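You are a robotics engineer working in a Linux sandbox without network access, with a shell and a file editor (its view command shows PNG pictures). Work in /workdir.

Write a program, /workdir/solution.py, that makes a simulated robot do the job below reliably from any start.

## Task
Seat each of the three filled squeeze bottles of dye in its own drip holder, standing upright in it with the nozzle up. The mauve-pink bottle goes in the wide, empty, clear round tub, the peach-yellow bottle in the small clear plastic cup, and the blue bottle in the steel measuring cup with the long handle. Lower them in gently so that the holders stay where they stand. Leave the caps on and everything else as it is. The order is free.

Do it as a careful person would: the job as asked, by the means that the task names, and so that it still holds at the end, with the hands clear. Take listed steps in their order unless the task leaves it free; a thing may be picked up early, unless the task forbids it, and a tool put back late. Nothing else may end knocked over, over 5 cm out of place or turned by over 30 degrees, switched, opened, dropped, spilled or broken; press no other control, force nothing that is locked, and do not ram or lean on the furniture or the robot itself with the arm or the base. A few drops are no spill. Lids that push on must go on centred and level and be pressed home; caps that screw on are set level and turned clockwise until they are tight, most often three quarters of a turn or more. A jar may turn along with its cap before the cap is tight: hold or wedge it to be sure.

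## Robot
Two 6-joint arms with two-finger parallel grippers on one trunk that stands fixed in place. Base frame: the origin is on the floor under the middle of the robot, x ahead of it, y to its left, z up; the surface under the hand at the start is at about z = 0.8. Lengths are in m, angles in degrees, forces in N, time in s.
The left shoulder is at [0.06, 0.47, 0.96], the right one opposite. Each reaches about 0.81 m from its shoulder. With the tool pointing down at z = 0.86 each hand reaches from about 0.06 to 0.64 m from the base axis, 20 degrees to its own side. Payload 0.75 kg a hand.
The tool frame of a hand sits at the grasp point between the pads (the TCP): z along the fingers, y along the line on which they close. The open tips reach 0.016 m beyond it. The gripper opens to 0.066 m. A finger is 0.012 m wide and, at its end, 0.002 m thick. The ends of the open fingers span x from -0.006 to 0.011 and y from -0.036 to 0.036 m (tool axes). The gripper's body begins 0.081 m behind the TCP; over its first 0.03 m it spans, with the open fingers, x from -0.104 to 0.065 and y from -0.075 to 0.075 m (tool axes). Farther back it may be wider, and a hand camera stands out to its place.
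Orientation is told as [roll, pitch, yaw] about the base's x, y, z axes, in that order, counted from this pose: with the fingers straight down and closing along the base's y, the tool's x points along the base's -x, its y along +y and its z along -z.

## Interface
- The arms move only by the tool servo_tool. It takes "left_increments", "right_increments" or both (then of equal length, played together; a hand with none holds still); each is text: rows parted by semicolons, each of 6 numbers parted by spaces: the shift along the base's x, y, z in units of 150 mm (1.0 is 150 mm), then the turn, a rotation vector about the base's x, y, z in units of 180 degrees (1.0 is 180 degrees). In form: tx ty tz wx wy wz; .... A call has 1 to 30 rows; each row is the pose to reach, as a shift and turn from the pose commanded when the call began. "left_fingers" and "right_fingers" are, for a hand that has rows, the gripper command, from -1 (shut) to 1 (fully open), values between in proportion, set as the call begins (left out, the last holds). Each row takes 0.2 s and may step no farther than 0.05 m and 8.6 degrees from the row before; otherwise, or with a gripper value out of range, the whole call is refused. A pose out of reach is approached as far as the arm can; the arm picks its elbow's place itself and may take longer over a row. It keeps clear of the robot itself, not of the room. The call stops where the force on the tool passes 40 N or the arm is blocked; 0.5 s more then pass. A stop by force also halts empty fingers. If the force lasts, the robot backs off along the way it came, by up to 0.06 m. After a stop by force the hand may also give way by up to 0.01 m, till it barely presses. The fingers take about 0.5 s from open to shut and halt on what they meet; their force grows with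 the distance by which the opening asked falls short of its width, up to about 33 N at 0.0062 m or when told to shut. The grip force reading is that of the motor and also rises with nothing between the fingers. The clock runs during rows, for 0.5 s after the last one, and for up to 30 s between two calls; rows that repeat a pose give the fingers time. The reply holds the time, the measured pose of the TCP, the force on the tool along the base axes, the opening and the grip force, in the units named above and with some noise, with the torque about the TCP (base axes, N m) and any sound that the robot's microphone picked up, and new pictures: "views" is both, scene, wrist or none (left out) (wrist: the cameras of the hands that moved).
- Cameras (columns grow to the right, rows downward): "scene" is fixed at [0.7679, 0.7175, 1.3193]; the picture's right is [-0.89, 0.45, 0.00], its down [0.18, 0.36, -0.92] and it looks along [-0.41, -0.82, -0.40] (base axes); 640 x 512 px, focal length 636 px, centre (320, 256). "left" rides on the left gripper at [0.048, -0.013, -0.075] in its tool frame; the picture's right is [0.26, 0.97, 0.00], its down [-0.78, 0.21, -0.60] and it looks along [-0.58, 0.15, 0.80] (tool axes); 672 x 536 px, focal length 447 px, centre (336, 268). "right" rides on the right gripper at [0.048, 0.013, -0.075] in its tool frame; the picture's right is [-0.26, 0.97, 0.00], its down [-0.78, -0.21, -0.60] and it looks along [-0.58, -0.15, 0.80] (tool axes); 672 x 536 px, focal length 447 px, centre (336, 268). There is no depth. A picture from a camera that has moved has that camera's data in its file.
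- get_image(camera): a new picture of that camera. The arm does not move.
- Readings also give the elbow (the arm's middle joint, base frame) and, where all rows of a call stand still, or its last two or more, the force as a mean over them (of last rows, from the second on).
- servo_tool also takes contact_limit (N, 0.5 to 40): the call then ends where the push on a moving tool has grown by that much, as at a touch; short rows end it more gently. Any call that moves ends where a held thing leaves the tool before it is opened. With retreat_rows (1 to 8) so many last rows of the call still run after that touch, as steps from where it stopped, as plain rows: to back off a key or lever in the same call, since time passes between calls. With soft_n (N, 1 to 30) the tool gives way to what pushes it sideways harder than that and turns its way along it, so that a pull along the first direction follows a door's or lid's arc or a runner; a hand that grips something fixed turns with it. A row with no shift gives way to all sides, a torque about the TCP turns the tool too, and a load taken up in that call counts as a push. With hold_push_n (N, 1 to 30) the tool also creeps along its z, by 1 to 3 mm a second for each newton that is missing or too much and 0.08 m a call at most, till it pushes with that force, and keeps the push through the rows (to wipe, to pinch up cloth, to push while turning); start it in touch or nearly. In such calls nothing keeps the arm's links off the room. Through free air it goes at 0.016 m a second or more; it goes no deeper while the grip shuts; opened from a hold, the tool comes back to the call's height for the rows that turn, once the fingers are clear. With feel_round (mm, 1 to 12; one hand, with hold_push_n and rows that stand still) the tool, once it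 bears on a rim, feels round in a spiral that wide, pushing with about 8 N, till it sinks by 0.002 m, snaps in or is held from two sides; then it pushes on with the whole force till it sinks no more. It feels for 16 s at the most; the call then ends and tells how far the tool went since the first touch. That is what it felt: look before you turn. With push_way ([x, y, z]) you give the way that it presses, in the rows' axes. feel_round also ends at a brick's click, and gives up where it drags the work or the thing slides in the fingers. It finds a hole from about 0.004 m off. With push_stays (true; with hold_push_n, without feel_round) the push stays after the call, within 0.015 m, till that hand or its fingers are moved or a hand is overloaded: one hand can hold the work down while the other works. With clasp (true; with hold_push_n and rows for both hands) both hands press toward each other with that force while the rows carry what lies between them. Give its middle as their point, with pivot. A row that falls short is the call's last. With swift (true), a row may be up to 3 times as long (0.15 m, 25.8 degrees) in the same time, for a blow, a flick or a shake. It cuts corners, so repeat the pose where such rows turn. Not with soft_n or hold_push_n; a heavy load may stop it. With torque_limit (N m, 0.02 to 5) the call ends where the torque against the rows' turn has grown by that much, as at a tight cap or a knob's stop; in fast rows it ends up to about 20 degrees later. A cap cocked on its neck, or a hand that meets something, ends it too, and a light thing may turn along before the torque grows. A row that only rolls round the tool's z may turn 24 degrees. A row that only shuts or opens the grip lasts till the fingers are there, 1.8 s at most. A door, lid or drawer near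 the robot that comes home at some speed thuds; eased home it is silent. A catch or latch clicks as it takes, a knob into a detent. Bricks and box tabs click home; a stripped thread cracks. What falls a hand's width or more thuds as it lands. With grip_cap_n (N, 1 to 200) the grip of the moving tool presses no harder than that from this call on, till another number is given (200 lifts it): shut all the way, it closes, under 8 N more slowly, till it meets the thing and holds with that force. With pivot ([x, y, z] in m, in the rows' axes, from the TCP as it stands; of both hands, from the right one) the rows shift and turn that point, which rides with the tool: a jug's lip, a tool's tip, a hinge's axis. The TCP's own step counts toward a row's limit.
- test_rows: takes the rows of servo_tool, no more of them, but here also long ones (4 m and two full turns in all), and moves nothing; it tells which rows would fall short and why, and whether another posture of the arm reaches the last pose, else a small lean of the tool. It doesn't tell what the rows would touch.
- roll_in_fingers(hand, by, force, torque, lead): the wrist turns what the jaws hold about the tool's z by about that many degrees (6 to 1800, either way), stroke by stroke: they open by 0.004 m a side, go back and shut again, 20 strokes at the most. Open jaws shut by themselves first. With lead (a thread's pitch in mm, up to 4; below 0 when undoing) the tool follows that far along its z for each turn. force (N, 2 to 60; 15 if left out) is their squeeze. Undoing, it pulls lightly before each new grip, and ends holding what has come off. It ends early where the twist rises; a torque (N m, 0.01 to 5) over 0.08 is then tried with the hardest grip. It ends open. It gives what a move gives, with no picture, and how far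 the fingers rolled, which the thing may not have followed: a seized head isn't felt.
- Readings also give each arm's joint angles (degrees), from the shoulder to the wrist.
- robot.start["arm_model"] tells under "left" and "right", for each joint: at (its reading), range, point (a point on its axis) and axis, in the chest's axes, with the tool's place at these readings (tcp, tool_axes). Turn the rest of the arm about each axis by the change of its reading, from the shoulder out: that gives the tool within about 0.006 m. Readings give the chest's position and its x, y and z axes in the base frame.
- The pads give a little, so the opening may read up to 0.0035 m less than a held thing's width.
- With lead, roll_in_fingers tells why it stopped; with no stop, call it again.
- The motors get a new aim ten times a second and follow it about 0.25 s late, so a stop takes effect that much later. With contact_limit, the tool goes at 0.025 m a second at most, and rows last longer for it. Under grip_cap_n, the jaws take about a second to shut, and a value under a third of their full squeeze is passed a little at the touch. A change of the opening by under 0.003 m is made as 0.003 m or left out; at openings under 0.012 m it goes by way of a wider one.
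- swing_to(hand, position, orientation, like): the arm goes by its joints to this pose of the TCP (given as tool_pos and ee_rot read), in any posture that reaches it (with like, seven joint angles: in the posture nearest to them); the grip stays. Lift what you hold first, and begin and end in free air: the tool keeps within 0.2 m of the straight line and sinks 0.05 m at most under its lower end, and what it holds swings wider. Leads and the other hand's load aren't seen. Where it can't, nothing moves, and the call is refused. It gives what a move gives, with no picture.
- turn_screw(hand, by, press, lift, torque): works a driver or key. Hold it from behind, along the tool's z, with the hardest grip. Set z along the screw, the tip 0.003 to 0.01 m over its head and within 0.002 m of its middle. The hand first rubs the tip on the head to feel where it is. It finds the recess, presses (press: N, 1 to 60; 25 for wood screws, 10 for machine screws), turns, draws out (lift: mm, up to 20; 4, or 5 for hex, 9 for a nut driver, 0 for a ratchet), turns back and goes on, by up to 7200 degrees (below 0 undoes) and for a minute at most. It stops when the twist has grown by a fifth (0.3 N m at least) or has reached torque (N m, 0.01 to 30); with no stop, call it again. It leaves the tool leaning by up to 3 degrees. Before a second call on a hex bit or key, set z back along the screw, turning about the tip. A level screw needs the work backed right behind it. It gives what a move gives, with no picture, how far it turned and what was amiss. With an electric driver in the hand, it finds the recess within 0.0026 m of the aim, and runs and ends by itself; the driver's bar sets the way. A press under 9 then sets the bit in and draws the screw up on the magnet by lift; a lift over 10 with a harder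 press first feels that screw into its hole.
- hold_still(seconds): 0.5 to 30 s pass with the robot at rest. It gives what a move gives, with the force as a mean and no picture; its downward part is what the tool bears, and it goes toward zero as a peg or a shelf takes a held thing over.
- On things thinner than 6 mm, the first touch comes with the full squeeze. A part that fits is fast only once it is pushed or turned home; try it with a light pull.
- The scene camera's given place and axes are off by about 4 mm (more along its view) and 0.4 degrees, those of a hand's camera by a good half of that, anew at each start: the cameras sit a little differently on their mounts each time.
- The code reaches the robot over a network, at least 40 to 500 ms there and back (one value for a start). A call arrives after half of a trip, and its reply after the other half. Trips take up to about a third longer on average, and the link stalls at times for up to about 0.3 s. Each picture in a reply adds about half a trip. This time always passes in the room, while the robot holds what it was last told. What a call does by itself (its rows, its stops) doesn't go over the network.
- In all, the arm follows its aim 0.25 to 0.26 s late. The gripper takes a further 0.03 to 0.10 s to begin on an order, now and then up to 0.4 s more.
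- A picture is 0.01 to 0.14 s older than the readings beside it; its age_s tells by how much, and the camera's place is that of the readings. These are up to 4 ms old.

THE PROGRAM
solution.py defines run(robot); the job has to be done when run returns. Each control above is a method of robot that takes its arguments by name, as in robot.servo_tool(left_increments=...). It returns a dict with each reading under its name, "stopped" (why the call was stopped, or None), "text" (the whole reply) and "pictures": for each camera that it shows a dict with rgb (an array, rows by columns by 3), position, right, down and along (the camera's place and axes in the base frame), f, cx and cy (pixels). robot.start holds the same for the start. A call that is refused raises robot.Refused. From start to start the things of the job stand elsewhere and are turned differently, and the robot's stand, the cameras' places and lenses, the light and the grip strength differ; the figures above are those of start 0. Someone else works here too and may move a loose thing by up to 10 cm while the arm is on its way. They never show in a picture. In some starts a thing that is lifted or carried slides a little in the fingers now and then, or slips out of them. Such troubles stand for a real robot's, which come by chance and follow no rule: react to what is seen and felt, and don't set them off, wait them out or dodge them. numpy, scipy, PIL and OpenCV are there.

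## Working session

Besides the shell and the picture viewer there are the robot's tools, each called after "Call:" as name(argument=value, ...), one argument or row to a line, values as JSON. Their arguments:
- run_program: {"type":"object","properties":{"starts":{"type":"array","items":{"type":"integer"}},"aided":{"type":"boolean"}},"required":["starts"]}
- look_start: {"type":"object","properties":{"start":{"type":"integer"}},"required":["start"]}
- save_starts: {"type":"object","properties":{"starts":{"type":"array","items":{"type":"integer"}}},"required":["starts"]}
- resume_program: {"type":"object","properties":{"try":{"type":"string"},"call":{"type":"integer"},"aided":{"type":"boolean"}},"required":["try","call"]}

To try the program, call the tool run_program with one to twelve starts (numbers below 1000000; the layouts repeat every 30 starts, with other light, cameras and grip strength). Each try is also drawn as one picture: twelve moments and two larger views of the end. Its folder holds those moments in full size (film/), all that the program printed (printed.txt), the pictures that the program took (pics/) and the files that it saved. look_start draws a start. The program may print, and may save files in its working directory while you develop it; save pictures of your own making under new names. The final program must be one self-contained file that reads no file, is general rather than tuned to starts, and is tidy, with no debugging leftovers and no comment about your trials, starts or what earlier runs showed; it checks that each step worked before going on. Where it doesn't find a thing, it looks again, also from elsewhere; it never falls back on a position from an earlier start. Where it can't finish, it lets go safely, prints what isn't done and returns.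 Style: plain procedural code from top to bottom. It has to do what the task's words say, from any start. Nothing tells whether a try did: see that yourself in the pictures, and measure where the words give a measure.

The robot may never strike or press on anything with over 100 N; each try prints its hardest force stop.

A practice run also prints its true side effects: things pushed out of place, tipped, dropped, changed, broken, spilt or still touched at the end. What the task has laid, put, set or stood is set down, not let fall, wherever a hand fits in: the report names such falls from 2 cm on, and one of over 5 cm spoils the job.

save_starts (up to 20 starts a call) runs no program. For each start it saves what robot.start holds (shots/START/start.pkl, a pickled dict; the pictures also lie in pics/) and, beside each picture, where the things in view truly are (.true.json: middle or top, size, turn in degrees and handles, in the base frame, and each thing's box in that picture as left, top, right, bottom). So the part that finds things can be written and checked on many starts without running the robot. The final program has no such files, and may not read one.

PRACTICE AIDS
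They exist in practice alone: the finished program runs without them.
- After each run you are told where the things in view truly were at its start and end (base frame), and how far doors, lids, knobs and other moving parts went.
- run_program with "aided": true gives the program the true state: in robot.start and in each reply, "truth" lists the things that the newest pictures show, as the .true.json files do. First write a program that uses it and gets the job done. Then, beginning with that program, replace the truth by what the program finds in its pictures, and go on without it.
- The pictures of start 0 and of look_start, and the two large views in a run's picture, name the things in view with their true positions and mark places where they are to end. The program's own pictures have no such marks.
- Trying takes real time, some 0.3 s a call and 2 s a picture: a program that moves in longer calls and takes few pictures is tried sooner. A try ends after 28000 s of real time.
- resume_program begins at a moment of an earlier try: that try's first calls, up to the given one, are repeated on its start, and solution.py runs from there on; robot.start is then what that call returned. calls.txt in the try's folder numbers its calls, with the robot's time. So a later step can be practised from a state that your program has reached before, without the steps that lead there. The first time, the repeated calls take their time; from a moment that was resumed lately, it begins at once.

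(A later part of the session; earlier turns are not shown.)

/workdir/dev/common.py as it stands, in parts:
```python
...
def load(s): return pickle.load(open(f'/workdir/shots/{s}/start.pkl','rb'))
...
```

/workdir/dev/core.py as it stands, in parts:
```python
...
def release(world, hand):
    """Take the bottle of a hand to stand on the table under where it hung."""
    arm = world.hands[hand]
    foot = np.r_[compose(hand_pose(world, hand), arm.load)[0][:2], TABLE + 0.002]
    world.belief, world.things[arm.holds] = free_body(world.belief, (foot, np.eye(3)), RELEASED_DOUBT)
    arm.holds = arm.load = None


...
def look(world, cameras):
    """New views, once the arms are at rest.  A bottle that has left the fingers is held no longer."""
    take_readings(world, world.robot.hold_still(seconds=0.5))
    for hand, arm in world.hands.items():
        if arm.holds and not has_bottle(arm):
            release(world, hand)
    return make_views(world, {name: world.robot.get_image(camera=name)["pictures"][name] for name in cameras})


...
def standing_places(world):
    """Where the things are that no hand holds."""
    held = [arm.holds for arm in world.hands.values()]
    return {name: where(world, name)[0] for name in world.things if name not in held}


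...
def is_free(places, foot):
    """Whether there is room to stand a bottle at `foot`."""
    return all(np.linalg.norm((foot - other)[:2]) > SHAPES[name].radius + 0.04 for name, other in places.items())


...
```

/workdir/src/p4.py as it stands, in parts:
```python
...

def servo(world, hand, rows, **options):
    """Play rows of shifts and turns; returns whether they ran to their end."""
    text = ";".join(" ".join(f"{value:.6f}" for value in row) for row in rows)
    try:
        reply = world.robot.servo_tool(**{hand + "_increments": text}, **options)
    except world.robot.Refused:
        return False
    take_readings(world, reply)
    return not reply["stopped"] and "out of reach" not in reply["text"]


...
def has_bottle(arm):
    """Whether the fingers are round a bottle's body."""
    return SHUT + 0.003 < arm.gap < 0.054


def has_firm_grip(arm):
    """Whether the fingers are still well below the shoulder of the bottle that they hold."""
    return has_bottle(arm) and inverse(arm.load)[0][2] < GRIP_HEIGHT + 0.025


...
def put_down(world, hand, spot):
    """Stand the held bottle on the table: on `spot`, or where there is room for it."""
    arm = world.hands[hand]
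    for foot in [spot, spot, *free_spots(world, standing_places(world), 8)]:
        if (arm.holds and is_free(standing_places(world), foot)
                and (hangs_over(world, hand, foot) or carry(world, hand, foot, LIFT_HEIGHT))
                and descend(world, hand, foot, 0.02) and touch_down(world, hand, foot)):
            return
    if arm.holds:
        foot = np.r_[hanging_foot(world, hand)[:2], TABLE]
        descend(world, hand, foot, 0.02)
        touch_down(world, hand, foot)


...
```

View /workdir/runs/014_start76/film.png

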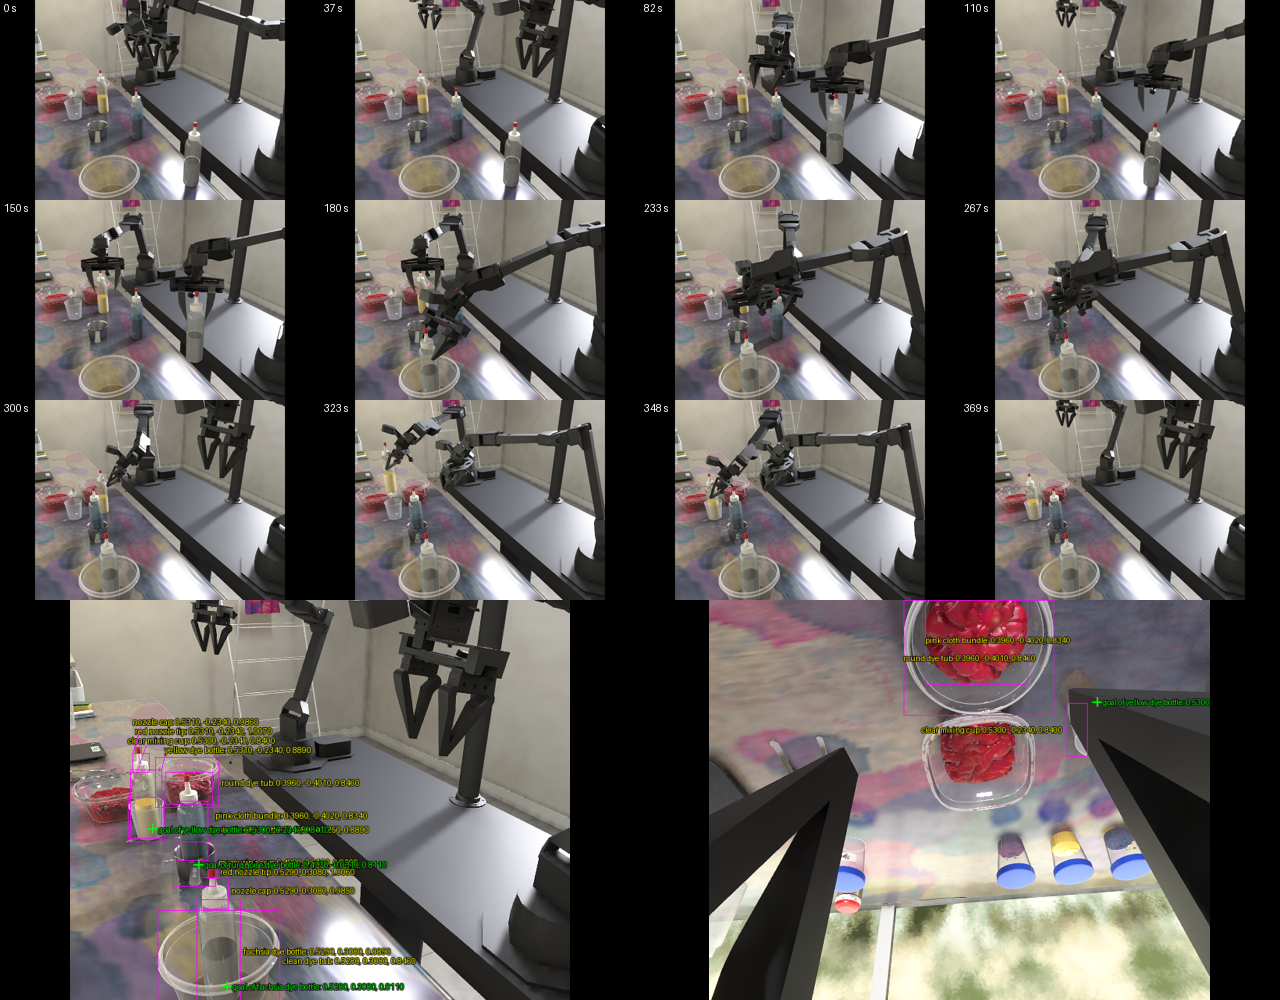

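```bash
cd /workdir && python3 - <<'E'
import pickle,numpy as np
L=pickle.load(open('runs/014_start76/calls.pkl','rb'))
for i in range(43,58):
    n,kw,r=L[i]
    t=[x['centre'] for x in r.get('truth') or [] if 'fuchsia dye' in x['name']]
    print(i,n,len(kw.get('left_increments','').split(';')),r.get('clock'),r.get('left_tool_pos'),r.get('left_force'),r.get('left_finger_gap'),r.get('left_finger_force'),r.get('stopped'),t)
print(L[46][2]['text'])
print(L[50][2]['text'])
E
grep -h "left the tool" runs/0*/diag.txt | wc -l; cat dev/slips.py
```

```text
43 get_image 1 None None None None None None [[0.289, 0.355, 0.968]]
44 servo_tool 4 83.9 [0.2937, 0.3632, 1.0213] [5.7, -9.1, 0.3] 0.0473 16.2 None [[0.291, 0.352, 0.957]]
45 servo_tool 4 85.3 [0.2917, 0.3645, 1.0075] [0.8, -0.7, 4.9] 0.0473 16.5 None [[0.29, 0.353, 0.943]]
46 servo_tool 5 87.6 [0.2925, 0.3643, 0.9844] [-1.0, 2.1, 0.0] 0.0355 0.1 stopped in row 5 (left hand): the held thing left the tool; the commanded pose is now the measured one [[0.292, 0.357, 0.885]]
47 servo_tool 3 88.7 [0.2928, 0.3629, 0.9742] [-1.1, -1.8, 6.0] 0.0355 0.7 None [[0.292, 0.357, 0.885]]
48 servo_tool 1 89.5 [0.2926, 0.3646, 0.9706] [-0.5, -2.6, 7.4] 0.0355 0.3 None [[0.292, 0.357, 0.885]]
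49 servo_tool 5 91.6 [0.2957, 0.367, 0.9681] [-5.7, 1.2, 25.3] 0.036 6.3 None [[0.294, 0.357, 0.885]]
50 servo_tool 7 93.1 [0.2975, 0.3673, 0.968] [-0.6, 2.5, 0.4] 0.0362 6.5 stopped in row 5 (left hand): the force on the tool passed its limit at 40 N (the readings are from after the stop); the commanded pose is now the measured one [[0.295, 0.357, 0.886]]
51 servo_tool 8 95.3 [0.2991, 0.3661, 0.9678] [-1.2, -3.5, 36.0] 0.036 6.7 None [[0.296, 0.356, 0.886]]
52 hold_still 1 96.4 [0.2992, 0.3663, 0.9678] [-2.7, -4.2, 36.1] 0.036 6.3 None [[0.296, 0.356, 0.886]]
53 get_image 1 None None None None None None [[0.296, 0.356, 0.886]]
54 get_image 1 None None None None None None [[0.296, 0.356, 0.886]]
55 servo_tool 2 98.1 [0.2933, 0.3636, 0.9531] [1.5, -0.3, 5.7] 0.066 0.1 None [[0.293, 0.357, 0.885]]
56 servo_tool 4 99.5 [0.2783, 0.3474, 0.9663] [-0.7, 6.7, -5.7] 0.066 0.1 None [[0.293, 0.357, 0.885]]
57 servo_tool 10 102.0 [0.2497, 0.3011, 1.0174] [-0.9, 8.5, -6.0] 0.066 0.2 None [[0.293, 0.357, 0.885]]
clock: 87.6
left_tool_pos: [0.2925, 0.3643, 0.9844]
left_ee_rot: [5.7, -50.4, 51.0]
left_force: [-1.0, 2.1, 0.0]
left_wrist_torque: [-0.24, -0.06, -0.13]
left_finger_gap: 0.0355
left_finger_force: 0.1
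left_joint angles: [57.5, -6.8, 0.0, 127.6, -44.1, 87.9, 124.6]
left_elbow: [0.073, 0.4501, 1.265]
right_tool_pos: [0.3924, 0.0763, 1.042]
right_ee_rot: [0.5, -46.6, 44.8]
right_force: [-5.6, -12.8, -5.4]
right_wrist_torque: [0.3, -0.27, 0.11]
right_finger_gap: 0.066
right_finger_force: 0.1
right_joint angles: [62.5, 29.5, 0.0, 62.9, -17.9, 43.8, 25.5]
right_elbow: [0.1521, -0.2929, 1.192]
left joints allow a turn about the tool's z of: [300.0, -50.0]
chest position: [0.0001, -0.0001, 0.96]
chest axes: [[1.0, 0.0, 0.0], [0.0, 1.0, 0.0], [0.0, 0.0, 1.0]]
stopped in row 5 (left hand): the held thing left the tool; the commanded pose is now the measured one
clock: 93.1
left_tool_pos: [0.2975, 0.3673, 0.968]
left_ee_rot: [4.8, -52.2, 50.8]
left_force: [-0.6, 2.5, 0.4]
left_wrist_torque: [-0.34, 0.01, -0.24]
left_finger_gap: 0.0362
left_finger_force: 6.5
left_joint angles: [57.3, -4.7, 0.0, 130.1, -46.5, 84.8, 128.0]
left_elbow: [0.0791, 0.4411, 1.264]
right_tool_pos: [0.3925, 0.0764, 1.0427]
right_ee_rot: [0.5, -46.6, 44.7]
right_force: [-3.1, -5.0, -2.2]
right_wrist_torque: [0.14, -0.13, 0.01]
right_finger_gap: 0.066
right_finger_force: 0.0
right_joint angles: [62.5, 29.5, 0.0, 62.8, -17.9, 43.9, 25.5]
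right_elbow: [0.1521, -0.2929, 1.192]
left joints allow a turn about the tool's z of: [300.0, -40.0]
chest position: [0.0001, -0.0001, 0.96]
chest axes: [[1.0, 0.0, 0.0], [0.0, 1.0, 0.0], [0.0, 0.0, 1.0]]
stops so far: 1, the hardest at 40 N
stopped in row 5 (left hand): the force on the tool passed its limit at 40 N (the readings are from after the stop); the commanded pose is now the measured one
19
import pickle,glob,sys,numpy as np
for f in sorted(glob.glob(f'/workdir/runs/{sys.argv[1]}_start*/calls.pkl')):
    L=pickle.load(open(f,'rb'))
    for i,(n,kw,r) in enumerate(L):
        if r.get('stopped') and 'left the tool' in r['stopped']:
            h='left' if 'left hand' in r['stopped'] else 'right'
            z0=next(L[j][2][h+'_tool_pos'] for j in range(i-1,0,-1) if h+'_tool_pos' in L[j][2]); z1=r[h+'_tool_pos']
            def near(rng):
                for j in rng:
                    t=[t for t in L[j][2].get('truth') or [] if 'bottle' in t['name'] and np.hypot(t['centre'][0]-z1[0],t['centre'][1]-z1[1])<0.09]
                    if t: return min(t,key=lambda t:np.hypot(t['centre'][0]-z1[0],t['centre'][1]-z1[1]))
            a,b=near(range(i-1,0,-1)),near(range(i+6,len(L)))
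            if a and b: print(f.split('/')[3],i,r['stopped'][11:17],'rise %.0f'%(1000*(z1[2]-z0[2])),'gap',r[h+'_finger_gap'],'moved %.0f'%(1000*np.hypot(a['centre'][0]-b['centre'][0],a['centre'][1]-b['centre'][1])),'z',b['centre'][2],'tilt',b.get('tilt'),'at stop',near([i])['centre'][2],near([i]).get('tilt'))
```

```bash
cd /workdir && python3 - <<'E'
p='src/p4.py'; s=open(p).read()
old='''def servo(world, hand, rows, **options):
    """Play rows of shifts and turns; returns whether they ran to their end."""
    text ='''
new='''def servo(world, hand, rows, **options):
    """Play rows of shifts and turns; returns whether they ran to their end.

    A hand whose bottle has slipped out stays where it is until the next look.
    """
    if has_slipped(world.hands[hand]):
        return False
    text ='''
assert old in s; s=s.replace(old,new)
old='''def has_firm_grip(arm):'''
new='''def has_slipped(arm):
    return bool(arm.holds) and not has_bottle(arm)


def has_firm_grip(arm):'''
assert old in s; s=s.replace(old,new)
old='''        if (arm.holds and is_free(standing_places(world), foot)
'''
new='''        if (arm.holds and has_bottle(arm) and is_free(standing_places(world), foot)
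'''
assert old in s; s=s.replace(old,new)
open(p,'w').write(s)
p='src/p2.py'; s=open(p).read()
old='''        if arm.holds and not has_bottle(arm):
            release(world, hand)'''
new='''        if has_slipped(arm):
            release(world, hand)'''
assert old in s; s=s.replace(old,new)
open(p,'w').write(s)
E
./build.sh dev/wrap.py; awk 'length>120' dev/core.py
```

```text
1337 dev/core.py
```

Call:
run_program(
  starts=[76,100,101,102,103,104,105,106,107,108,109,120],
  aided=true,
)

```text
start 76: the program ran to its end; ended at 295 s after 211 calls; force stops 0; side effects: none; picture: runs/015_start76/film.png
truly, at the start (base frame, m): yellow dye bottle middle [0.396, -0.237, 0.885], turned 11.0 degrees; clear mixing cup middle [0.53, -0.236, 0.84], turned 134.0 degrees; fuchsia dye bottle middle [0.292, 0.355, 0.885], turned -109.0 degrees; clean dye tub middle [0.528, 0.308, 0.846], turned 16.0 degrees; turquoise dye bottle middle [0.337, 0.041, 0.885], turned -122.0 degrees; measuring cup middle [0.487, 0.01, 0.826], turned 76.0 degrees; red nozzle tip middle [0.337, 0.041, 1.003], turned -122.0 degrees; red nozzle tip middle [0.396, -0.237, 1.003], turned 11.0 degrees; nozzle cap middle [0.337, 0.041, 0.982], turned -122.0 degrees; nozzle cap middle [0.396, -0.237, 0.982], turned 11.0 degrees; red nozzle tip middle [0.292, 0.355, 1.003], turned -109.0 degrees; nozzle cap middle [0.292, 0.355, 0.982], turned -109.0 degrees; round dye tub middle [0.396, -0.401, 0.846], turned -80.0 degrees; pink cloth bundle middle [0.396, -0.402, 0.834]
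truly, at the end (base frame, m): yellow dye bottle middle [0.531, -0.235, 0.889], turned 17.0 degrees; clear mixing cup middle [0.531, -0.234, 0.84], turned 134.0 degrees; fuchsia dye bottle middle [0.529, 0.308, 0.889], turned -145.0 degrees; clean dye tub middle [0.528, 0.308, 0.846], turned 16.0 degrees; turquoise dye bottle middle [0.479, -0.026, 0.889], turned -137.0 degrees; measuring cup middle [0.487, 0.01, 0.826], turned 76.0 degrees; red nozzle tip middle [0.529, 0.308, 1.006], turned -145.0 degrees; nozzle cap middle [0.529, 0.308, 0.985], turned -145.0 degrees; red nozzle tip middle [0.531, -0.235, 1.007], turned 17.0 degrees; round dye tub middle [0.396, -0.401, 0.846], turned -80.0 degrees; nozzle cap middle [0.531, -0.235, 0.986], turned 17.0 degrees; pink cloth bundle middle [0.396, -0.402, 0.834]

start 100: the program ran to its end; ended at 290 s after 210 calls; force stops 0; side effects: none; picture: runs/015_start100/film.png
truly, at the start (base frame, m): yellow dye bottle middle [0.344, -0.287, 0.885], turned -55.0 degrees; clear mixing cup middle [0.554, -0.305, 0.84], turned -168.0 degrees; fuchsia dye bottle middle [0.474, 0.228, 0.885], turned -160.0 degrees; clean dye tub middle [0.547, 0.099, 0.846], turned -169.0 degrees; turquoise dye bottle middle [0.346, 0.035, 0.885], turned 43.0 degrees; measuring cup middle [0.535, -0.135, 0.826], turned -176.0 degrees; red nozzle tip middle [0.346, 0.035, 1.003], turned 43.0 degrees; red nozzle tip middle [0.344, -0.287, 1.003], turned -55.0 degrees; nozzle cap middle [0.346, 0.035, 0.982], turned 43.0 degrees; nozzle cap middle [0.344, -0.287, 0.982], turned -55.0 degrees; red nozzle tip middle [0.474, 0.228, 1.003], turned -160.0 degrees; nozzle cap middle [0.474, 0.228, 0.982], turned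 -160.0 degrees; round dye tub middle [0.446, -0.501, 0.846], turned -80.0 degrees; pink cloth bundle middle [0.446, -0.502, 0.834]
truly, at the end (base frame, m): yellow dye bottle middle [0.556, -0.305, 0.889], turned -55.0 degrees; clear mixing cup middle [0.555, -0.305, 0.84], turned -167.0 degrees; fuchsia dye bottle middle [0.549, 0.095, 0.889], turned -147.0 degrees; clean dye tub middle [0.547, 0.099, 0.846], turned -169.0 degrees; turquoise dye bottle middle [0.58, -0.134, 0.889], turned 20.0 degrees; measuring cup middle [0.535, -0.135, 0.826], turned -176.0 degrees; red nozzle tip middle [0.556, -0.304, 1.007], turned -55.0 degrees; nozzle cap middle [0.556, -0.304, 0.986], turned -55.0 degrees; round dye tub middle [0.446, -0.501, 0.846], turned -80.0 degrees; pink cloth bundle middle [0.446, -0.502, 0.834]; red nozzle tip middle [0.58, -0.134, 1.007], turned 20.0 degrees; red nozzle tip middle [0.549, 0.095, 1.006], turned -147.0 degrees; nozzle cap middle [0.58, -0.134, 0.986], turned 20.0 degrees

start 101: the program ran to its end; ended at 387 s after 222 calls; force stops 0; side effects: none; picture: runs/015_start101/film.png
truly, at the start (base frame, m): yellow dye bottle middle [0.344, -0.26, 0.885], turned -117.0 degrees; clear mixing cup middle [0.605, -0.255, 0.84], turned 88.0 degrees; fuchsia dye bottle middle [0.341, 0.242, 0.885], turned -9.0 degrees; clean dye tub middle [0.579, 0.24, 0.846], turned 14.0 degrees; turquoise dye bottle middle [0.382, 0.057, 0.885], turned 180.0 degrees; measuring cup middle [0.5, -0.117, 0.826], turned -46.0 degrees; red nozzle tip middle [0.382, 0.057, 1.003], turned 180.0 degrees; nozzle cap middle [0.382, 0.057, 0.982], turned 180.0 degrees; red nozzle tip middle [0.344, -0.26, 1.003], turned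 -117.0 degrees; red nozzle tip middle [0.341, 0.242, 1.003], turned -9.0 degrees; nozzle cap middle [0.344, -0.26, 0.982], turned -117.0 degrees; nozzle cap middle [0.341, 0.242, 0.982], turned -9.0 degrees
truly, at the end (base frame, m): yellow dye bottle middle [0.607, -0.255, 0.889], turned -57.0 degrees; clear mixing cup middle [0.606, -0.255, 0.84], turned 88.0 degrees; fuchsia dye bottle middle [0.58, 0.239, 0.889], turned -24.0 degrees; clean dye tub middle [0.579, 0.24, 0.846], turned 14.0 degrees; turquoise dye bottle middle [0.473, -0.084, 0.889], turned 173.0 degrees; measuring cup middle [0.501, -0.118, 0.826], turned -46.0 degrees; round dye tub middle [0.396, -0.501, 0.846], turned -80.0 degrees; pink cloth bundle middle [0.396, -0.502, 0.834]; red nozzle tip middle [0.58, 0.239, 1.006], turned -24.0 degrees; red nozzle tip middle [0.607, -0.255, 1.007], turned -57.0 degrees; nozzle cap middle [0.58, 0.239, 0.985], turned -24.0 degrees; nozzle cap middle [0.607, -0.255, 0.986], turned -57.0 degrees; red nozzle tip middle [0.473, -0.084, 1.007], turned 173.0 degrees; nozzle cap middle [0.473, -0.084, 0.986], turned 173.0 degrees

start 102: the program ran to its end; ended at 579 s after 342 calls; force stops 0; side effects: none; picture: runs/015_start102/film.png
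truly, at the start (base frame, m): yellow dye bottle middle [0.439, -0.286, 0.885], turned -131.0 degrees; clear mixing cup middle [0.674, -0.32, 0.84], turned 83.0 degrees; fuchsia dye bottle middle [0.483, 0.11, 0.885], turned 136.0 degrees; clean dye tub middle [0.66, 0.141, 0.846], turned -106.0 degrees; turquoise dye bottle middle [0.56, -0.058, 0.885], turned -7.0 degrees; measuring cup middle [0.764, -0.154, 0.826], turned 5.0 degrees; red nozzle tip middle [0.483, 0.11, 1.003], turned 136.0 degrees; red nozzle tip middle [0.439, -0.286, 1.003], turned -131.0 degrees; nozzle cap middle [0.483, 0.11, 0.982], turned 136.0 degrees; nozzle cap middle [0.439, -0.286, 0.982], turned -131.0 degrees; red nozzle tip middle [0.56, -0.058, 1.003], turned -7.0 degrees; nozzle cap middle [0.56, -0.058, 0.982], turned -7.0 degrees
truly, at the end (base frame, m): yellow dye bottle middle [0.674, -0.321, 0.889], turned -132.0 degrees; clear mixing cup middle [0.674, -0.32, 0.84], turned 83.0 degrees; fuchsia dye bottle middle [0.662, 0.14, 0.889], turned 161.0 degrees; clean dye tub middle [0.66, 0.141, 0.846], turned -106.0 degrees; turquoise dye bottle middle [0.724, -0.157, 0.889], turned 2.0 degrees; measuring cup middle [0.764, -0.154, 0.826], turned 5.0 degrees; round dye tub middle [0.496, -0.501, 0.846], turned -80.0 degrees; pink cloth bundle middle [0.496, -0.502, 0.834]; red nozzle tip middle [0.674, -0.321, 1.007], turned -132.0 degrees; nozzle cap middle [0.674, -0.321, 0.986], turned -132.0 degrees

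start 103: the program ran to its end; ended at 320 s after 213 calls; force stops 0; side effects: none; picture: runs/015_start103/film.png
truly, at the start (base frame, m): yellow dye bottle middle [0.284, -0.196, 0.885], turned 24.0 degrees; clear mixing cup middle [0.498, -0.202, 0.84], turned 7.0 degrees; fuchsia dye bottle middle [0.386, 0.246, 0.885], turned 58.0 degrees; clean dye tub middle [0.574, 0.112, 0.846], turned -90.0 degrees; turquoise dye bottle middle [0.288, 0.115, 0.885], turned 43.0 degrees; measuring cup middle [0.426, -0.064, 0.826], turned 33.0 degrees; red nozzle tip middle [0.288, 0.115, 1.003], turned 43.0 degrees; red nozzle tip middle [0.284, -0.196, 1.003], turned 24.0 degrees; nozzle cap middle [0.288, 0.115, 0.982], turned 43.0 degrees; nozzle cap middle [0.284, -0.196, 0.982], turned 24.0 degrees; red nozzle tip middle [0.386, 0.246, 1.003], turned 58.0 degrees; nozzle cap middle [0.386, 0.246, 0.982], turned 58.0 degrees; round dye tub middle [0.396, -0.401, 0.846], turned -80.0 degrees; pink cloth bundle middle [0.396, -0.402, 0.834]
truly, at the end (base frame, m): yellow dye bottle middle [0.499, -0.201, 0.889], turned 90.0 degrees; clear mixing cup middle [0.499, -0.201, 0.84], turned 7.0 degrees; fuchsia dye bottle middle [0.574, 0.109, 0.889], turned 90.0 degrees; clean dye tub middle [0.574, 0.112, 0.846], turned -90.0 degrees; turquoise dye bottle middle [0.391, -0.082, 0.889], turned 20.0 degrees; measuring cup middle [0.426, -0.064, 0.826], turned 33.0 degrees; red nozzle tip middle [0.499, -0.201, 1.007], turned 90.0 degrees; round dye tub middle [0.396, -0.401, 0.846], turned -80.0 degrees; nozzle cap middle [0.499, -0.201, 0.986], turned 90.0 degrees; pink cloth bundle middle [0.396, -0.402, 0.834]; red nozzle tip middle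 [0.391, -0.082, 1.007], turned 20.0 degrees; nozzle cap middle [0.391, -0.082, 0.986], turned 20.0 degrees; red nozzle tip middle [0.574, 0.109, 1.006], turned 90.0 degrees; square dye tub middle [0.581, -0.404, 0.838], turned -86.0 degrees

start 104: the program ran to its end; ended at 300 s after 217 calls; force stops 0; side effects: none; picture: runs/015_start104/film.png
truly, at the start (base frame, m): yellow dye bottle middle [0.462, -0.262, 0.885], turned 81.0 degrees; clear mixing cup middle [0.553, -0.274, 0.84], turned 163.0 degrees; fuchsia dye bottle middle [0.439, 0.243, 0.885], turned 54.0 degrees; clean dye tub middle [0.603, 0.261, 0.846], turned 161.0 degrees; turquoise dye bottle middle [0.32, -0.037, 0.885], turned -109.0 degrees; measuring cup middle [0.465, -0.069, 0.826], turned 65.0 degrees; red nozzle tip middle [0.32, -0.037, 1.003], turned -109.0 degrees; nozzle cap middle [0.32, -0.037, 0.982], turned -109.0 degrees; red nozzle tip middle [0.439, 0.243, 1.003], turned 54.0 degrees; nozzle cap middle [0.439, 0.243, 0.982], turned 54.0 degrees; round dye tub middle [0.446, -0.451, 0.846], turned -80.0 degrees; pink cloth bundle middle [0.446, -0.452, 0.834]; red nozzle tip middle [0.462, -0.262, 1.003], turned 81.0 degrees; nozzle cap middle [0.462, -0.262, 0.982], turned 81.0 degrees
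truly, at the end (base frame, m): yellow dye bottle middle [0.553, -0.273, 0.889], turned 81.0 degrees; clear mixing cup middle [0.553, -0.274, 0.84], turned 163.0 degrees; fuchsia dye bottle middle [0.603, 0.26, 0.889], turned 50.0 degrees; clean dye tub middle [0.603, 0.261, 0.846], turned 161.0 degrees; turquoise dye bottle middle [0.448, -0.106, 0.889], turned -115.0 degrees; measuring cup middle [0.465, -0.069, 0.826], turned 65.0 degrees; red nozzle tip middle [0.553, -0.273, 1.007], turned 81.0 degrees; nozzle cap middle [0.553, -0.273, 0.986], turned 81.0 degrees; round dye tub middle [0.446, -0.451, 0.846], turned -80.0 degrees; pink cloth bundle middle [0.446, -0.452, 0.834]; red nozzle tip middle [0.603, 0.26, 1.006], turned 50.0 degrees; red nozzle tip middle [0.448, -0.106, 1.007], turned -115.0 degrees; nozzle cap middle [0.603, 0.26, 0.985], turned 50.0 degrees; nozzle cap middle [0.448, -0.106, 0.986], turned -115.0 degrees

start 105: the program ran to its end; ended at 348 s after 213 calls; force stops 0; side effects: none; picture: runs/015_start105/film.png
truly, at the start (base frame, m): yellow dye bottle middle [0.435, -0.241, 0.885], turned 64.0 degrees; clear mixing cup middle [0.597, -0.317, 0.84], turned -56.0 degrees; fuchsia dye bottle middle [0.403, 0.122, 0.885], turned 147.0 degrees; clean dye tub middle [0.56, 0.093, 0.846], turned -126.0 degrees; turquoise dye bottle middle [0.399, 0.042, 0.885], turned 31.0 degrees; measuring cup middle [0.623, -0.135, 0.826], turned 6.0 degrees; red nozzle tip middle [0.399, 0.042, 1.003], turned 31.0 degrees; red nozzle tip middle [0.403, 0.122, 1.003], turned 147.0 degrees; nozzle cap middle [0.399, 0.042, 0.982], turned 31.0 degrees; red nozzle tip middle [0.435, -0.241, 1.003], turned 64.0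 degrees; nozzle cap middle [0.403, 0.122, 0.982], turned 147.0 degrees; nozzle cap middle [0.435, -0.241, 0.982], turned 64.0 degrees; round dye tub middle [0.446, -0.501, 0.846], turned -80.0 degrees; pink cloth bundle middle [0.446, -0.502, 0.834]
truly, at the end (base frame, m): yellow dye bottle middle [0.597, -0.316, 0.889], turned 123.0 degrees; clear mixing cup middle [0.597, -0.317, 0.84], turned -57.0 degrees; fuchsia dye bottle middle [0.561, 0.092, 0.889], turned 175.0 degrees; clean dye tub middle [0.56, 0.093, 0.846], turned -125.0 degrees; turquoise dye bottle middle [0.583, -0.138, 0.889], turned 12.0 degrees; measuring cup middle [0.623, -0.135, 0.826], turned 6.0 degrees; red nozzle tip middle [0.597, -0.316, 1.007], turned 123.0 degrees; nozzle cap middle [0.597, -0.316, 0.986], turned 123.0 degrees; round dye tub middle [0.446, -0.501, 0.846], turned -80.0 degrees; pink cloth bundle middle [0.446, -0.502, 0.834]; red nozzle tip middle [0.583, -0.138, 1.007], turned 12.0 degrees

start 106: the program ran to its end; ended at 331 s after 212 calls; force stops 0; side effects: none; picture: runs/015_start106/film.png
truly, at the start (base frame, m): yellow dye bottle middle [0.396, -0.237, 0.885], turned 11.0 degrees; clear mixing cup middle [0.53, -0.236, 0.84], turned 134.0 degrees; fuchsia dye bottle middle [0.292, 0.355, 0.885], turned -109.0 degrees; clean dye tub middle [0.528, 0.308, 0.846], turned 16.0 degrees; turquoise dye bottle middle [0.337, 0.041, 0.885], turned -122.0 degrees; measuring cup middle [0.487, 0.01, 0.826], turned 76.0 degrees; red nozzle tip middle [0.337, 0.041, 1.003], turned -122.0 degrees; nozzle cap middle [0.337, 0.041, 0.982], turned -122.0 degrees; red nozzle tip middle [0.292, 0.355, 1.003], turned -109.0 degrees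; red nozzle tip middle [0.396, -0.237, 1.003], turned 11.0 degrees; nozzle cap middle [0.292, 0.355, 0.982], turned -109.0 degrees; nozzle cap middle [0.396, -0.237, 0.982], turned 11.0 degrees; round dye tub middle [0.396, -0.401, 0.846], turned -80.0 degrees; pink cloth bundle middle [0.396, -0.402, 0.834]
truly, at the end (base frame, m): yellow dye bottle middle [0.532, -0.235, 0.889], turned 17.0 degrees; clear mixing cup middle [0.531, -0.236, 0.84], turned 134.0 degrees; fuchsia dye bottle middle [0.529, 0.307, 0.889], turned -132.0 degrees; clean dye tub middle [0.528, 0.308, 0.846], turned 16.0 degrees; turquoise dye bottle middle [0.48, -0.029, 0.889], turned -137.0 degrees; measuring cup middle [0.487, 0.01, 0.826], turned 76.0 degrees; red nozzle tip middle [0.529, 0.307, 1.006], turned -132.0 degrees; nozzle cap middle [0.529, 0.307, 0.985], turned -132.0 degrees; red nozzle tip middle [0.532, -0.235, 1.007], turned 17.0 degrees; nozzle cap middle [0.532, -0.235, 0.986], turned 17.0 degrees; round dye tub middle [0.396, -0.401, 0.846], turned -80.0 degrees; pink cloth bundle middle [0.396, -0.402, 0.834]; square dye tub middle [0.581, -0.404, 0.838], turned -86.0 degrees

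start 107: the program ran to its end; ended at 405 s after 213 calls; force stops 0; side effects: none; picture: runs/015_start107/film.png
truly, at the start (base frame, m): yellow dye bottle middle [0.536, -0.293, 0.885], turned 73.0 degrees; clear mixing cup middle [0.651, -0.359, 0.84], turned -5.0 degrees; fuchsia dye bottle middle [0.452, 0.277, 0.885], turned -135.0 degrees; clean dye tub middle [0.577, 0.224, 0.846], turned -180.0 degrees; turquoise dye bottle middle [0.343, 0.071, 0.885], turned 133.0 degrees; measuring cup middle [0.486, -0.152, 0.826], turned -87.0 degrees; red nozzle tip middle [0.343, 0.071, 1.003], turned 133.0 degrees; nozzle cap middle [0.343, 0.071, 0.982], turned 133.0 degrees; red nozzle tip middle [0.452, 0.277, 1.003], turned -135.0 degrees; nozzle cap middle [0.452, 0.277, 0.982], turned -135.0 degrees; round dye tub middle [0.446, -0.501, 0.846], turned -80.0 degrees; pink cloth bundle middle [0.446, -0.502, 0.834]
truly, at the end (base frame, m): yellow dye bottle middle [0.652, -0.358, 0.889], turned 73.0 degrees; clear mixing cup middle [0.652, -0.358, 0.84], turned -4.0 degrees; fuchsia dye bottle middle [0.579, 0.222, 0.889], turned 156.0 degrees; clean dye tub middle [0.577, 0.224, 0.846], turned -180.0 degrees; turquoise dye bottle middle [0.487, -0.109, 0.889], turned 117.0 degrees; measuring cup middle [0.487, -0.152, 0.826], turned -87.0 degrees; round dye tub middle [0.446, -0.501, 0.846], turned -80.0 degrees; red nozzle tip middle [0.579, 0.222, 1.006], turned 156.0 degrees; pink cloth bundle middle [0.446, -0.502, 0.834]; red nozzle tip middle [0.652, -0.358, 1.007], turned 73.0 degrees; nozzle cap middle [0.579, 0.222, 0.985], turned 156.0 degrees; red nozzle tip middle [0.487, -0.109, 1.007], turned 117.0 degrees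; nozzle cap middle [0.652, -0.358, 0.986], turned 73.0 degrees; nozzle cap middle [0.487, -0.109, 0.986], turned 117.0 degrees

start 108: the program ran to its end; ended at 314 s after 212 calls; force stops 0; side effects: none; picture: runs/015_start108/film.png
truly, at the start (base frame, m): yellow dye bottle middle [0.375, -0.104, 0.885], turned 165.0 degrees; clear mixing cup middle [0.639, -0.145, 0.84], turned -11.0 degrees; fuchsia dye bottle middle [0.377, 0.224, 0.885], turned -28.0 degrees; clean dye tub middle [0.573, 0.331, 0.846], turned 70.0 degrees; turquoise dye bottle middle [0.326, 0.131, 0.885], turned -138.0 degrees; measuring cup middle [0.513, -0.032, 0.826], turned -82.0 degrees; red nozzle tip middle [0.326, 0.131, 1.003], turned -138.0 degrees; red nozzle tip middle [0.375, -0.104, 1.003], turned 165.0 degrees; red nozzle tip middle [0.377, 0.224, 1.003], turned -28.0 degrees; nozzle cap middle [0.375, -0.104, 0.982], turned 165.0 degrees; nozzle cap middle [0.326, 0.131, 0.982], turned -138.0 degrees; nozzle cap middle [0.377, 0.224, 0.982], turned -28.0 degrees
truly, at the end (base frame, m): yellow dye bottle middle [0.639, -0.144, 0.889], turned 124.0 degrees; clear mixing cup middle [0.639, -0.144, 0.84], turned -11.0 degrees; fuchsia dye bottle middle [0.573, 0.331, 0.889], turned 74.0 degrees; clean dye tub middle [0.573, 0.331, 0.846], turned 70.0 degrees; turquoise dye bottle middle [0.507, 0.01, 0.889], turned -160.0 degrees; measuring cup middle [0.513, -0.032, 0.826], turned -82.0 degrees; red nozzle tip middle [0.573, 0.331, 1.006], turned 74.0 degrees; nozzle cap middle [0.573, 0.331, 0.985], turned 74.0 degrees; round dye tub middle [0.446, -0.401, 0.846], turned -80.0 degrees; pink cloth bundle middle [0.446, -0.402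, 0.834]

start 109: the program ran to its end; ended at 342 s after 218 calls; force stops 0; side effects: none; picture: runs/015_start109/film.png
truly, at the start (base frame, m): yellow dye bottle middle [0.322, -0.215, 0.885], turned -29.0 degrees; clear mixing cup middle [0.694, -0.138, 0.84], turned -21.0 degrees; fuchsia dye bottle middle [0.345, 0.368, 0.885], turned 155.0 degrees; clean dye tub middle [0.566, 0.159, 0.846], turned 151.0 degrees; turquoise dye bottle middle [0.43, -0.01, 0.885], turned -35.0 degrees; measuring cup middle [0.445, -0.106, 0.826], turned 176.0 degrees; red nozzle tip middle [0.322, -0.215, 1.003], turned -29.0 degrees; nozzle cap middle [0.322, -0.215, 0.982], turned -29.0 degrees; red nozzle tip middle [0.43, -0.01, 1.003], turned -35.0 degrees; nozzle cap middle [0.43, -0.01, 0.982], turned -35.0 degrees; red nozzle tip middle [0.345, 0.368, 1.003], turned 155.0 degrees; nozzle cap middle [0.345, 0.368, 0.982], turned 155.0 degrees; round dye tub middle [0.446, -0.401, 0.846], turned -80.0 degrees; pink cloth bundle middle [0.446, -0.402, 0.834]
truly, at the end (base frame, m): yellow dye bottle middle [0.695, -0.138, 0.889], turned -5.0 degrees; clear mixing cup middle [0.694, -0.137, 0.84], turned -21.0 degrees; fuchsia dye bottle middle [0.568, 0.159, 0.889], turned 180.0 degrees; clean dye tub middle [0.566, 0.159, 0.846], turned 151.0 degrees; turquoise dye bottle middle [0.49, -0.109, 0.889], turned -40.0 degrees; measuring cup middle [0.445, -0.106, 0.826], turned 176.0 degrees; round dye tub middle [0.446, -0.401, 0.846], turned -80.0 degrees; pink cloth bundle middle [0.446, -0.402, 0.834]; red nozzle tip middle [0.49, -0.109, 1.007], turned -40.0 degrees; red nozzle tip middle [0.568, 0.159, 1.006], turned 180.0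 degrees; nozzle cap middle [0.49, -0.109, 0.986], turned -40.0 degrees; nozzle cap middle [0.568, 0.159, 0.985], turned 180.0 degrees

start 120: the program ran to its end; ended at 374 s after 218 calls; force stops 0; side effects: none; picture: runs/015_start120/film.png
truly, at the start (base frame, m): yellow dye bottle middle [0.327, -0.079, 0.885], turned -119.0 degrees; clear mixing cup middle [0.56, -0.264, 0.84], turned -92.0 degrees; fuchsia dye bottle middle [0.367, 0.14, 0.885], turned -95.0 degrees; clean dye tub middle [0.571, 0.232, 0.846], turned 16.0 degrees; turquoise dye bottle middle [0.276, 0.17, 0.885], turned 30.0 degrees; measuring cup middle [0.643, -0.064, 0.826], turned -69.0 degrees; red nozzle tip middle [0.276, 0.17, 1.003], turned 30.0 degrees; nozzle cap middle [0.276, 0.17, 0.982], turned 30.0 degrees; red nozzle tip middle [0.327, -0.079, 1.003], turned -119.0 degrees; red nozzle tip middle [0.367, 0.14, 1.003], turned -95.0 degrees; nozzle cap middle [0.367, 0.14, 0.982], turned -95.0 degrees; nozzle cap middle [0.327, -0.079, 0.982], turned -119.0 degrees; round dye tub middle [0.396, -0.401, 0.846], turned -80.0 degrees; pink cloth bundle middle [0.396, -0.402, 0.834]
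truly, at the end (base frame, m): yellow dye bottle middle [0.562, -0.264, 0.889], turned 134.0 degrees; clear mixing cup middle [0.561, -0.264, 0.84], turned -91.0 degrees; fuchsia dye bottle middle [0.572, 0.23, 0.889], turned -88.0 degrees; clean dye tub middle [0.571, 0.232, 0.846], turned 16.0 degrees; turquoise dye bottle middle [0.629, -0.021, 0.889], turned 17.0 degrees; measuring cup middle [0.644, -0.064, 0.826], turned -69.0 degrees; red nozzle tip middle [0.562, -0.265, 1.007], turned 134.0 degrees; round dye tub middle [0.396, -0.401, 0.846], turned -80.0 degrees; pink cloth bundle middle [0.396, -0.402, 0.834]; nozzle cap middle [0.562, -0.265, 0.986], turned 134.0 degrees; red nozzle tip middle [0.572, 0.23, 1.006], turned -88.0 degrees; nozzle cap middle [0.572, 0.23, 0.985], turned -88.0 degrees; square dye tub middle [0.581, -0.404, 0.838], turned -86.0 degrees; red cloth bundle middle [0.581, -0.405, 0.827]
```

```bash
cd /workdir && python3 dev/events.py 015; python3 dev/slips.py 015; grep -v "^ look" runs/015_start102/diag.txt | cut -c1-200; cat dev/faults.py
```

```text
start76 S7 |m:L40 |b:R45 |y:R45 | off 5 tilt 1 calls 211 clock 295.3 cpu 33
start100 S7 |m:L45 |y:R45 |b:R45 | off 3 tilt 1 calls 210 clock 290.0 cpu 29
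start101 S7 |m:L45 |y:R45 |b:R45 | off 4 tilt 1 calls 222 clock 386.8 cpu 47
start102 S7 |m:L30 carry@46 seat@46 PUTDOWN |m:L30 |y:R35 new-clear@L30 |b:R25 new-clear@L33 carry@222 !! 226 slip carry@229 seat@229 PUTDOWN |b:R25 !! 258 slip new-empty@L41 carry@261 seat@261 PUTDOWN |b:R20 | off 3 tilt 2 calls 342 clock 578.5 cpu 69
start103 S7 |m:L40 |y:R45 |b:R45 | off 4 tilt 1 calls 213 clock 320.0 cpu 36
start104 S7 |m:L40 |y:R45 |b:R45 | off 2 tilt 1 calls 217 clock 300.3 cpu 32
start105 S7 |m:L35 |y:R45 |b:R45 | off 2 tilt 1 calls 213 clock 347.2 cpu 29
start106 S7 |m:L45 |b:R45 |y:R45 | off 4 tilt 0 calls 212 clock 330.9 cpu 33
start107 S7 |m:L45 |y:R45 |b:R45 | off 3 tilt 1 calls 213 clock 404.3 cpu 46
start108 S7 |m:L45 |y:R30 |b:R40 | off 2 tilt 1 calls 212 clock 314.3 cpu 35
start109 S7 |y:R25 |m:L45 |b:R45 | off 4 tilt 1 calls 218 clock 341.2 cpu 30
start120 S7 |y:R45 |b:R20 |m:L40 | off 3 tilt 1 calls 218 clock 373.4 cpu 33
015_start102 226 row 9  rise 74 gap 0.0351 moved 6 z 0.885 tilt 0 at stop 0.885 0
015_start102 258 row 9  rise 83 gap 0.0348 moved 7 z 0.885 tilt 0 at stop 0.885 0
survey call 22 {'clear cup': ('[669.8 -312.9]', '[-4.2 7.1 0.9]'), 'steel cup': ('[718.1 -150.7]', '[-4.2 6.8 0.1]'), 'yellow bottle': ('[435.6 -280.0]', '[-3.2 5.8 -0.1]'), 'mauve bottle': ('[477.9 1
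PLAN ('mauve bottle', 'left', 'pitch 30', 'cost 1.11')
 take -> True call 37 gaps [0.0468, 0.066]
 post_lookout -> True call 38 gaps [0.0468, 0.066]
    held: rel [-177.7 -32.1 0.4] tilt [0.7 -0.5] slide [-0.6 0.3] [0.4 -0.0 0.2] gap 0.0468 TRUE rel [-175.0 -32.0 0.0] tilt 1
    held: rel [-176.2 -34.6 90.7] tilt [0.9 1.2] slide [-0.9 -1.5] [-1.7 0.1 -36.3] gap 0.0435 TRUE rel [-175.0 -32.0 91.0] tilt 2
 carry -> False call 46 gaps [0.0435, 0.066]
 seat -> False call 46 gaps [0.0435, 0.066]
    held: rel [-177.7 -30.2 0.2] tilt [0.1 -0.3] slide [-1.0 -1.1] [-2.0 0.1 -36.2] gap 0.0435 TRUE rel [-177.0 -30.0 0.0] tilt 0
 put_down -> None call 57 gaps [0.0435, 0.066]
 let_go -> None call 60 gaps [0.0654, 0.066]
PLAN ('mauve bottle', 'left', 'pitch 30', 'cost 1.11')
 take -> True call 81 gaps [0.0477, 0.066]
 post_lookout -> True call 82 gaps [0.0477, 0.066]
    held: rel [-176.7 -29.4 -0.1] tilt [0.1 -0.6] slide [-0.0 -0.0] [0.1 -0.0 0.1] gap 0.0477 TRUE rel [-176.0 -31.0 0.0] tilt 0
    held: rel [-173.7 -30.6 125.5] tilt [-0.0 0.1] slide [-0.0 -0.0] [0.3 0.1 0.1] gap 0.0444 TRUE rel [-175.0 -32.0 88.0] tilt 3
 carry -> True call 92 gaps [0.0444, 0.066]
    held: rel [6.1 -9.8 106.1] tilt [-2.9 2.8] slide [-0.0 -3.4] [0.3 0.1 -36.5] gap 0.0444 TRUE rel [3.0 -5.0 105.0] tilt 4
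    held: rel [6.1 -9.4 104.7] tilt [-2.9 2.7] slide [0.0 -3.4] [0.3 0.1 -36.6] gap 0.0444 TRUE rel [3.0 -4.0 104.0] tilt 4
    held: rel [2.3 1.0 105.0] tilt [-0.4 -0.2] slide [0.3 -3.5] [-0.0 0.2 -36.7] gap 0.0444 TRUE rel [3.0 1.0 105.0] tilt 1
    held: rel [-0.4 1.4 80.4] tilt [-0.4 -0.4] slide [0.4 -3.7] [0.1 0.1 -37.8] gap 0.0444 TRUE rel [1.0 2.0 81.0] tilt 1
    held: rel [-0.7 2.4 17.3] tilt [0.6 -0.3] slide [0.3 -3.7] [0.3 0.2 -36.7] gap 0.0441 TRUE rel [2.0 2.0 17.0] tilt 1
    held: rel [0.9 -2.9 4.5] tilt [-0.3 0.5] slide [0.3 -3.6] [0.4 0.2 -36.2] gap 0.0441 TRUE rel [2.0 -1.0 4.0] tilt 0
 lower -> True call 128 gaps [0.0441, 0.066]
 seat -> True call 128 gaps [0.0441, 0.066]
 let_go -> None call 131 gaps [0.066, 0.066]
PLAN ('yellow bottle', 'right', 'pitch 35', 'cost 0.70')
 take -> True call 154 gaps [0.066, 0.0462]
 post_lookout -> True call 155 gaps [0.066, 0.0462]
    held: rel [-232.3 34.5 0.1] tilt [-0.2 -0.8] slide [0.3 -0.1] [-0.1 -0.1 0.3] gap 0.0462 TRUE rel [-234.0 33.0 1.0] tilt 1
    held: rel [-228.5 33.2 123.2] tilt [-1.1 0.4] slide [0.3 -1.0] [0.1 -0.1 -2.0] gap 0.0459 TRUE rel [-234.0 34.0 125.0] tilt 2
 carry -> True call 164 gaps [0.066, 0.0459]
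    held: rel [-0.9 -0.1 123.8] tilt [-2.0 -0.9] slide [0.2 -1.3] [-0.1 -0.2 -5.2] gap 0.0459 TRUE rel [-5.0 -1.0 126.0] tilt 2
    held: rel [-0.7 -0.5 97.6] tilt [0.3 0.2] slide [0.1 -1.4] [-0.3 -0.2 -5.4] gap 0.0459 TRUE rel [-1.0 0.0 100.0] tilt 1
    held: rel [-0.6 -1.6 66.0] tilt [0.3 0.4] slide [0.0 -1.2] [-0.4 -0.2 -5.6] gap 0.0459 TRUE rel [-1.0 0.0 69.0] tilt 1
    held: rel [-0.3 -0.1 16.6] tilt [-0.1 0.2] slide [-0.0 -1.4] [-0.5 -0.1 -6.9] gap 0.0459 TRUE rel [-1.0 0.0 20.0] tilt 1
    held: rel [0.6 0.0 0.3] tilt [-0.2 0.2] slide [-0.0 -1.5] [-0.6 -0.1 -6.5] gap 0.0459 TRUE rel [0.0 0.0 4.0] tilt 1
 lower -> True call 194 gaps [0.066, 0.0459]
 seat -> True call 194 gaps [0.066, 0.0459]
 let_go -> None call 197 gaps [0.066, 0.066]
PLAN ('blue bottle', 'right', 'pitch 25', 'cost 1.55')
 take -> True call 218 gaps [0.066, 0.0459]
 post_lookout -> True call 219 gaps [0.066, 0.0459]
    held: rel [-163.5 99.6 -1.4] tilt [0.6 -0.5] slide [0.1 0.7] [-0.2 0.0 -0.0] gap 0.0459 TRUE rel [-161.2 99.7 0.0] tilt 0
 carry -> False call 222 gaps [0.066, 0.0459]
 post_lookout -> True call 222 gaps [0.066, 0.0459]
    held: rel [-163.6 99.8 -1.5] tilt [0.8 -0.4] slide [0.1 0.9] [-0.1 0.0 -0.2] gap 0.0459 TRUE rel [-161.2 99.7 0.0] tilt 0
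   !! call 226 stopped: stopped in row 9 (right hand): the held thing left the tool; the commanded pose is now the measured one | stopped in row 9 (right hand): the held thing left the tool; the comma
 carry -> False call 229 gaps [0.066, 0.0351]
 seat -> False call 229 gaps [0.066, 0.0351]
 put_down -> None call 229 gaps [0.066, 0.0351]
 let_go -> None call 232 gaps [0.066, 0.066]
PLAN ('blue bottle', 'right', 'pitch 25', 'cost 1.40')
 take -> True call 253 gaps [0.066, 0.0459]
 post_lookout -> True call 254 gaps [0.066, 0.0459]
    held: rel [-165.2 93.3 -1.1] tilt [0.8 -0.9] slide [0.9 -0.1] [-0.2 0.0 0.0] gap 0.0459 TRUE rel [-162.2 92.7 0.0] tilt 1
   !! call 258 stopped: stopped in row 9 (right hand): the held thing left the tool; the commanded pose is now the measured one | stopped in row 9 (right hand): the held thing left the tool; the comma
 carry -> False call 261 gaps [0.066, 0.0348]
 seat -> False call 261 gaps [0.066, 0.0348]
 put_down -> None call 261 gaps [0.066, 0.0348]
 let_go -> None call 264 gaps [0.066, 0.066]
PLAN ('blue bottle', 'right', 'pitch 20', 'cost 1.22')
 take -> True call 286 gaps [0.066, 0.0453]
 post_lookout -> True call 287 gaps [0.066, 0.0453]
    held: rel [-162.3 85.1 -0.8] tilt [1.2 0.0] slide [0.1 0.8] [-0.2 -0.1 0.0] gap 0.0453 TRUE rel [-159.2 86.7 0.0] tilt 0
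    held: rel [-154.9 87.3 127.5] tilt [-0.9 -0.6] slide [0.4 -0.5] [0.1 -0.2 0.7] gap 0.0453 TRUE rel [-156.2 87.7 128.0] tilt 1
 carry -> True call 297 gaps [0.066, 0.0447]
    held: rel [0.5 -1.7 92.9] tilt [-1.4 -1.1] slide [0.5 -1.5] [-0.6 -0.3 -2.5] gap 0.0447 TRUE rel [-1.2 -2.3 94.0] tilt 2
    held: rel [0.5 -0.4 67.0] tilt [-1.2 0.0] slide [0.5 -2.7] [-1.2 -0.3 -3.4] gap 0.0441 TRUE rel [-1.2 0.7 68.0] tilt 2
    held: rel [0.3 -0.1 38.5] tilt [-0.6 -0.2] slide [0.6 -3.2] [-1.7 -0.3 -4.3] gap 0.0441 TRUE rel [-0.2 0.7 40.0] tilt 1
    held: rel [-0.6 0.8 19.2] tilt [-0.1 -0.1] slide [0.6 -3.3] [-2.0 -0.2 -5.0] gap 0.0441 TRUE rel [-0.2 1.7 21.0] tilt 0
    held: rel [2.0 0.5 2.1] tilt [-0.5 -0.0] slide [0.6 -3.6] [-2.2 -0.2 -4.7] gap 0.0441 TRUE rel [1.8 0.7 4.0] tilt 1
 lower -> True call 330 gaps [0.066, 0.0441]
 seat -> True call 330 gaps [0.066, 0.0441]
 let_go -> None call 333 gaps [0.066, 0.066]
END calls 342 clock 578.5 cpu 69


# ================= fault injection (development only)
import random as _random
_R=_random.Random(); _F=Record(kind=None,k=0,at=[])
def _patch(name,outer):
    inner=globals()[name]; globals()[name]=lambda *a,**k: outer(inner,*a,**k)
def _with_carry(inner,w,plans):
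    if _F.kind=='relay' and plans and plans[0].holder and _F.k==0: return None
    r=inner(w,plans)
    if _F.kind=='relay' and r: _F.k=1
    return r
def _confirmed(inner,t):
    if _F.kind=='lost':
        _F.k+=1
        if _F.k in _F.at: _say('   FAULT unconfirmed',_F.k); return False
    return inner(t)
def _find(inner,w,views):
    inner(w,views)
    if _F.kind=='survey' and _F.k==0:
        _F.k=1; n=_R.choice(list(w.things)); del w.things[n]; _say('   FAULT dropped',n)
def _lower(inner,w,h,ho):
    if _F.kind=='spot' and _F.k<5:
        _F.k+=1; _say('   FAULT lower refused'); return False
    return inner(w,h,ho)
def _put(inner,w,h,spot):
    return inner(w,h,where(w,'steel cup')[0] if _F.kind=='spot' else spot)
def _servo(inner,w,h,rows,**k):
    if _F.kind=='stop' and not k and len(rows)>1 and _R.random()<0.08:
        inner(w,h,rows[:len(rows)//2]); _say('   FAULT stop at call',_S.n); return False
    return inner(w,h,rows,**k)
for _n,_o in (('with_carry',_with_carry),('confirmed',_confirmed),('find_missing',_find),('lower',_lower),('put_down',_put),('servo',_servo)): _patch(_n,_o)
_run2=run
def run(robot):
    p=[t for t in robot.start['truth'] if t['name']=='yellow dye bottle'][0]['centre']
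    kinds={327:'relay',391:'lost',320:'survey',392:'spot',400:'stop',325:'relay',442:'lost',500:'survey',416:'spot',393:'stop',344:'stop',439:'lost'}
    _F.kind=kinds[min(kinds,key=lambda k:abs(k-1000*p[0]))]; _F.at=_R.sample(range(1,26),3); _say('FAULT kind',_F.kind,_F.at)
    _run2(robot)
```

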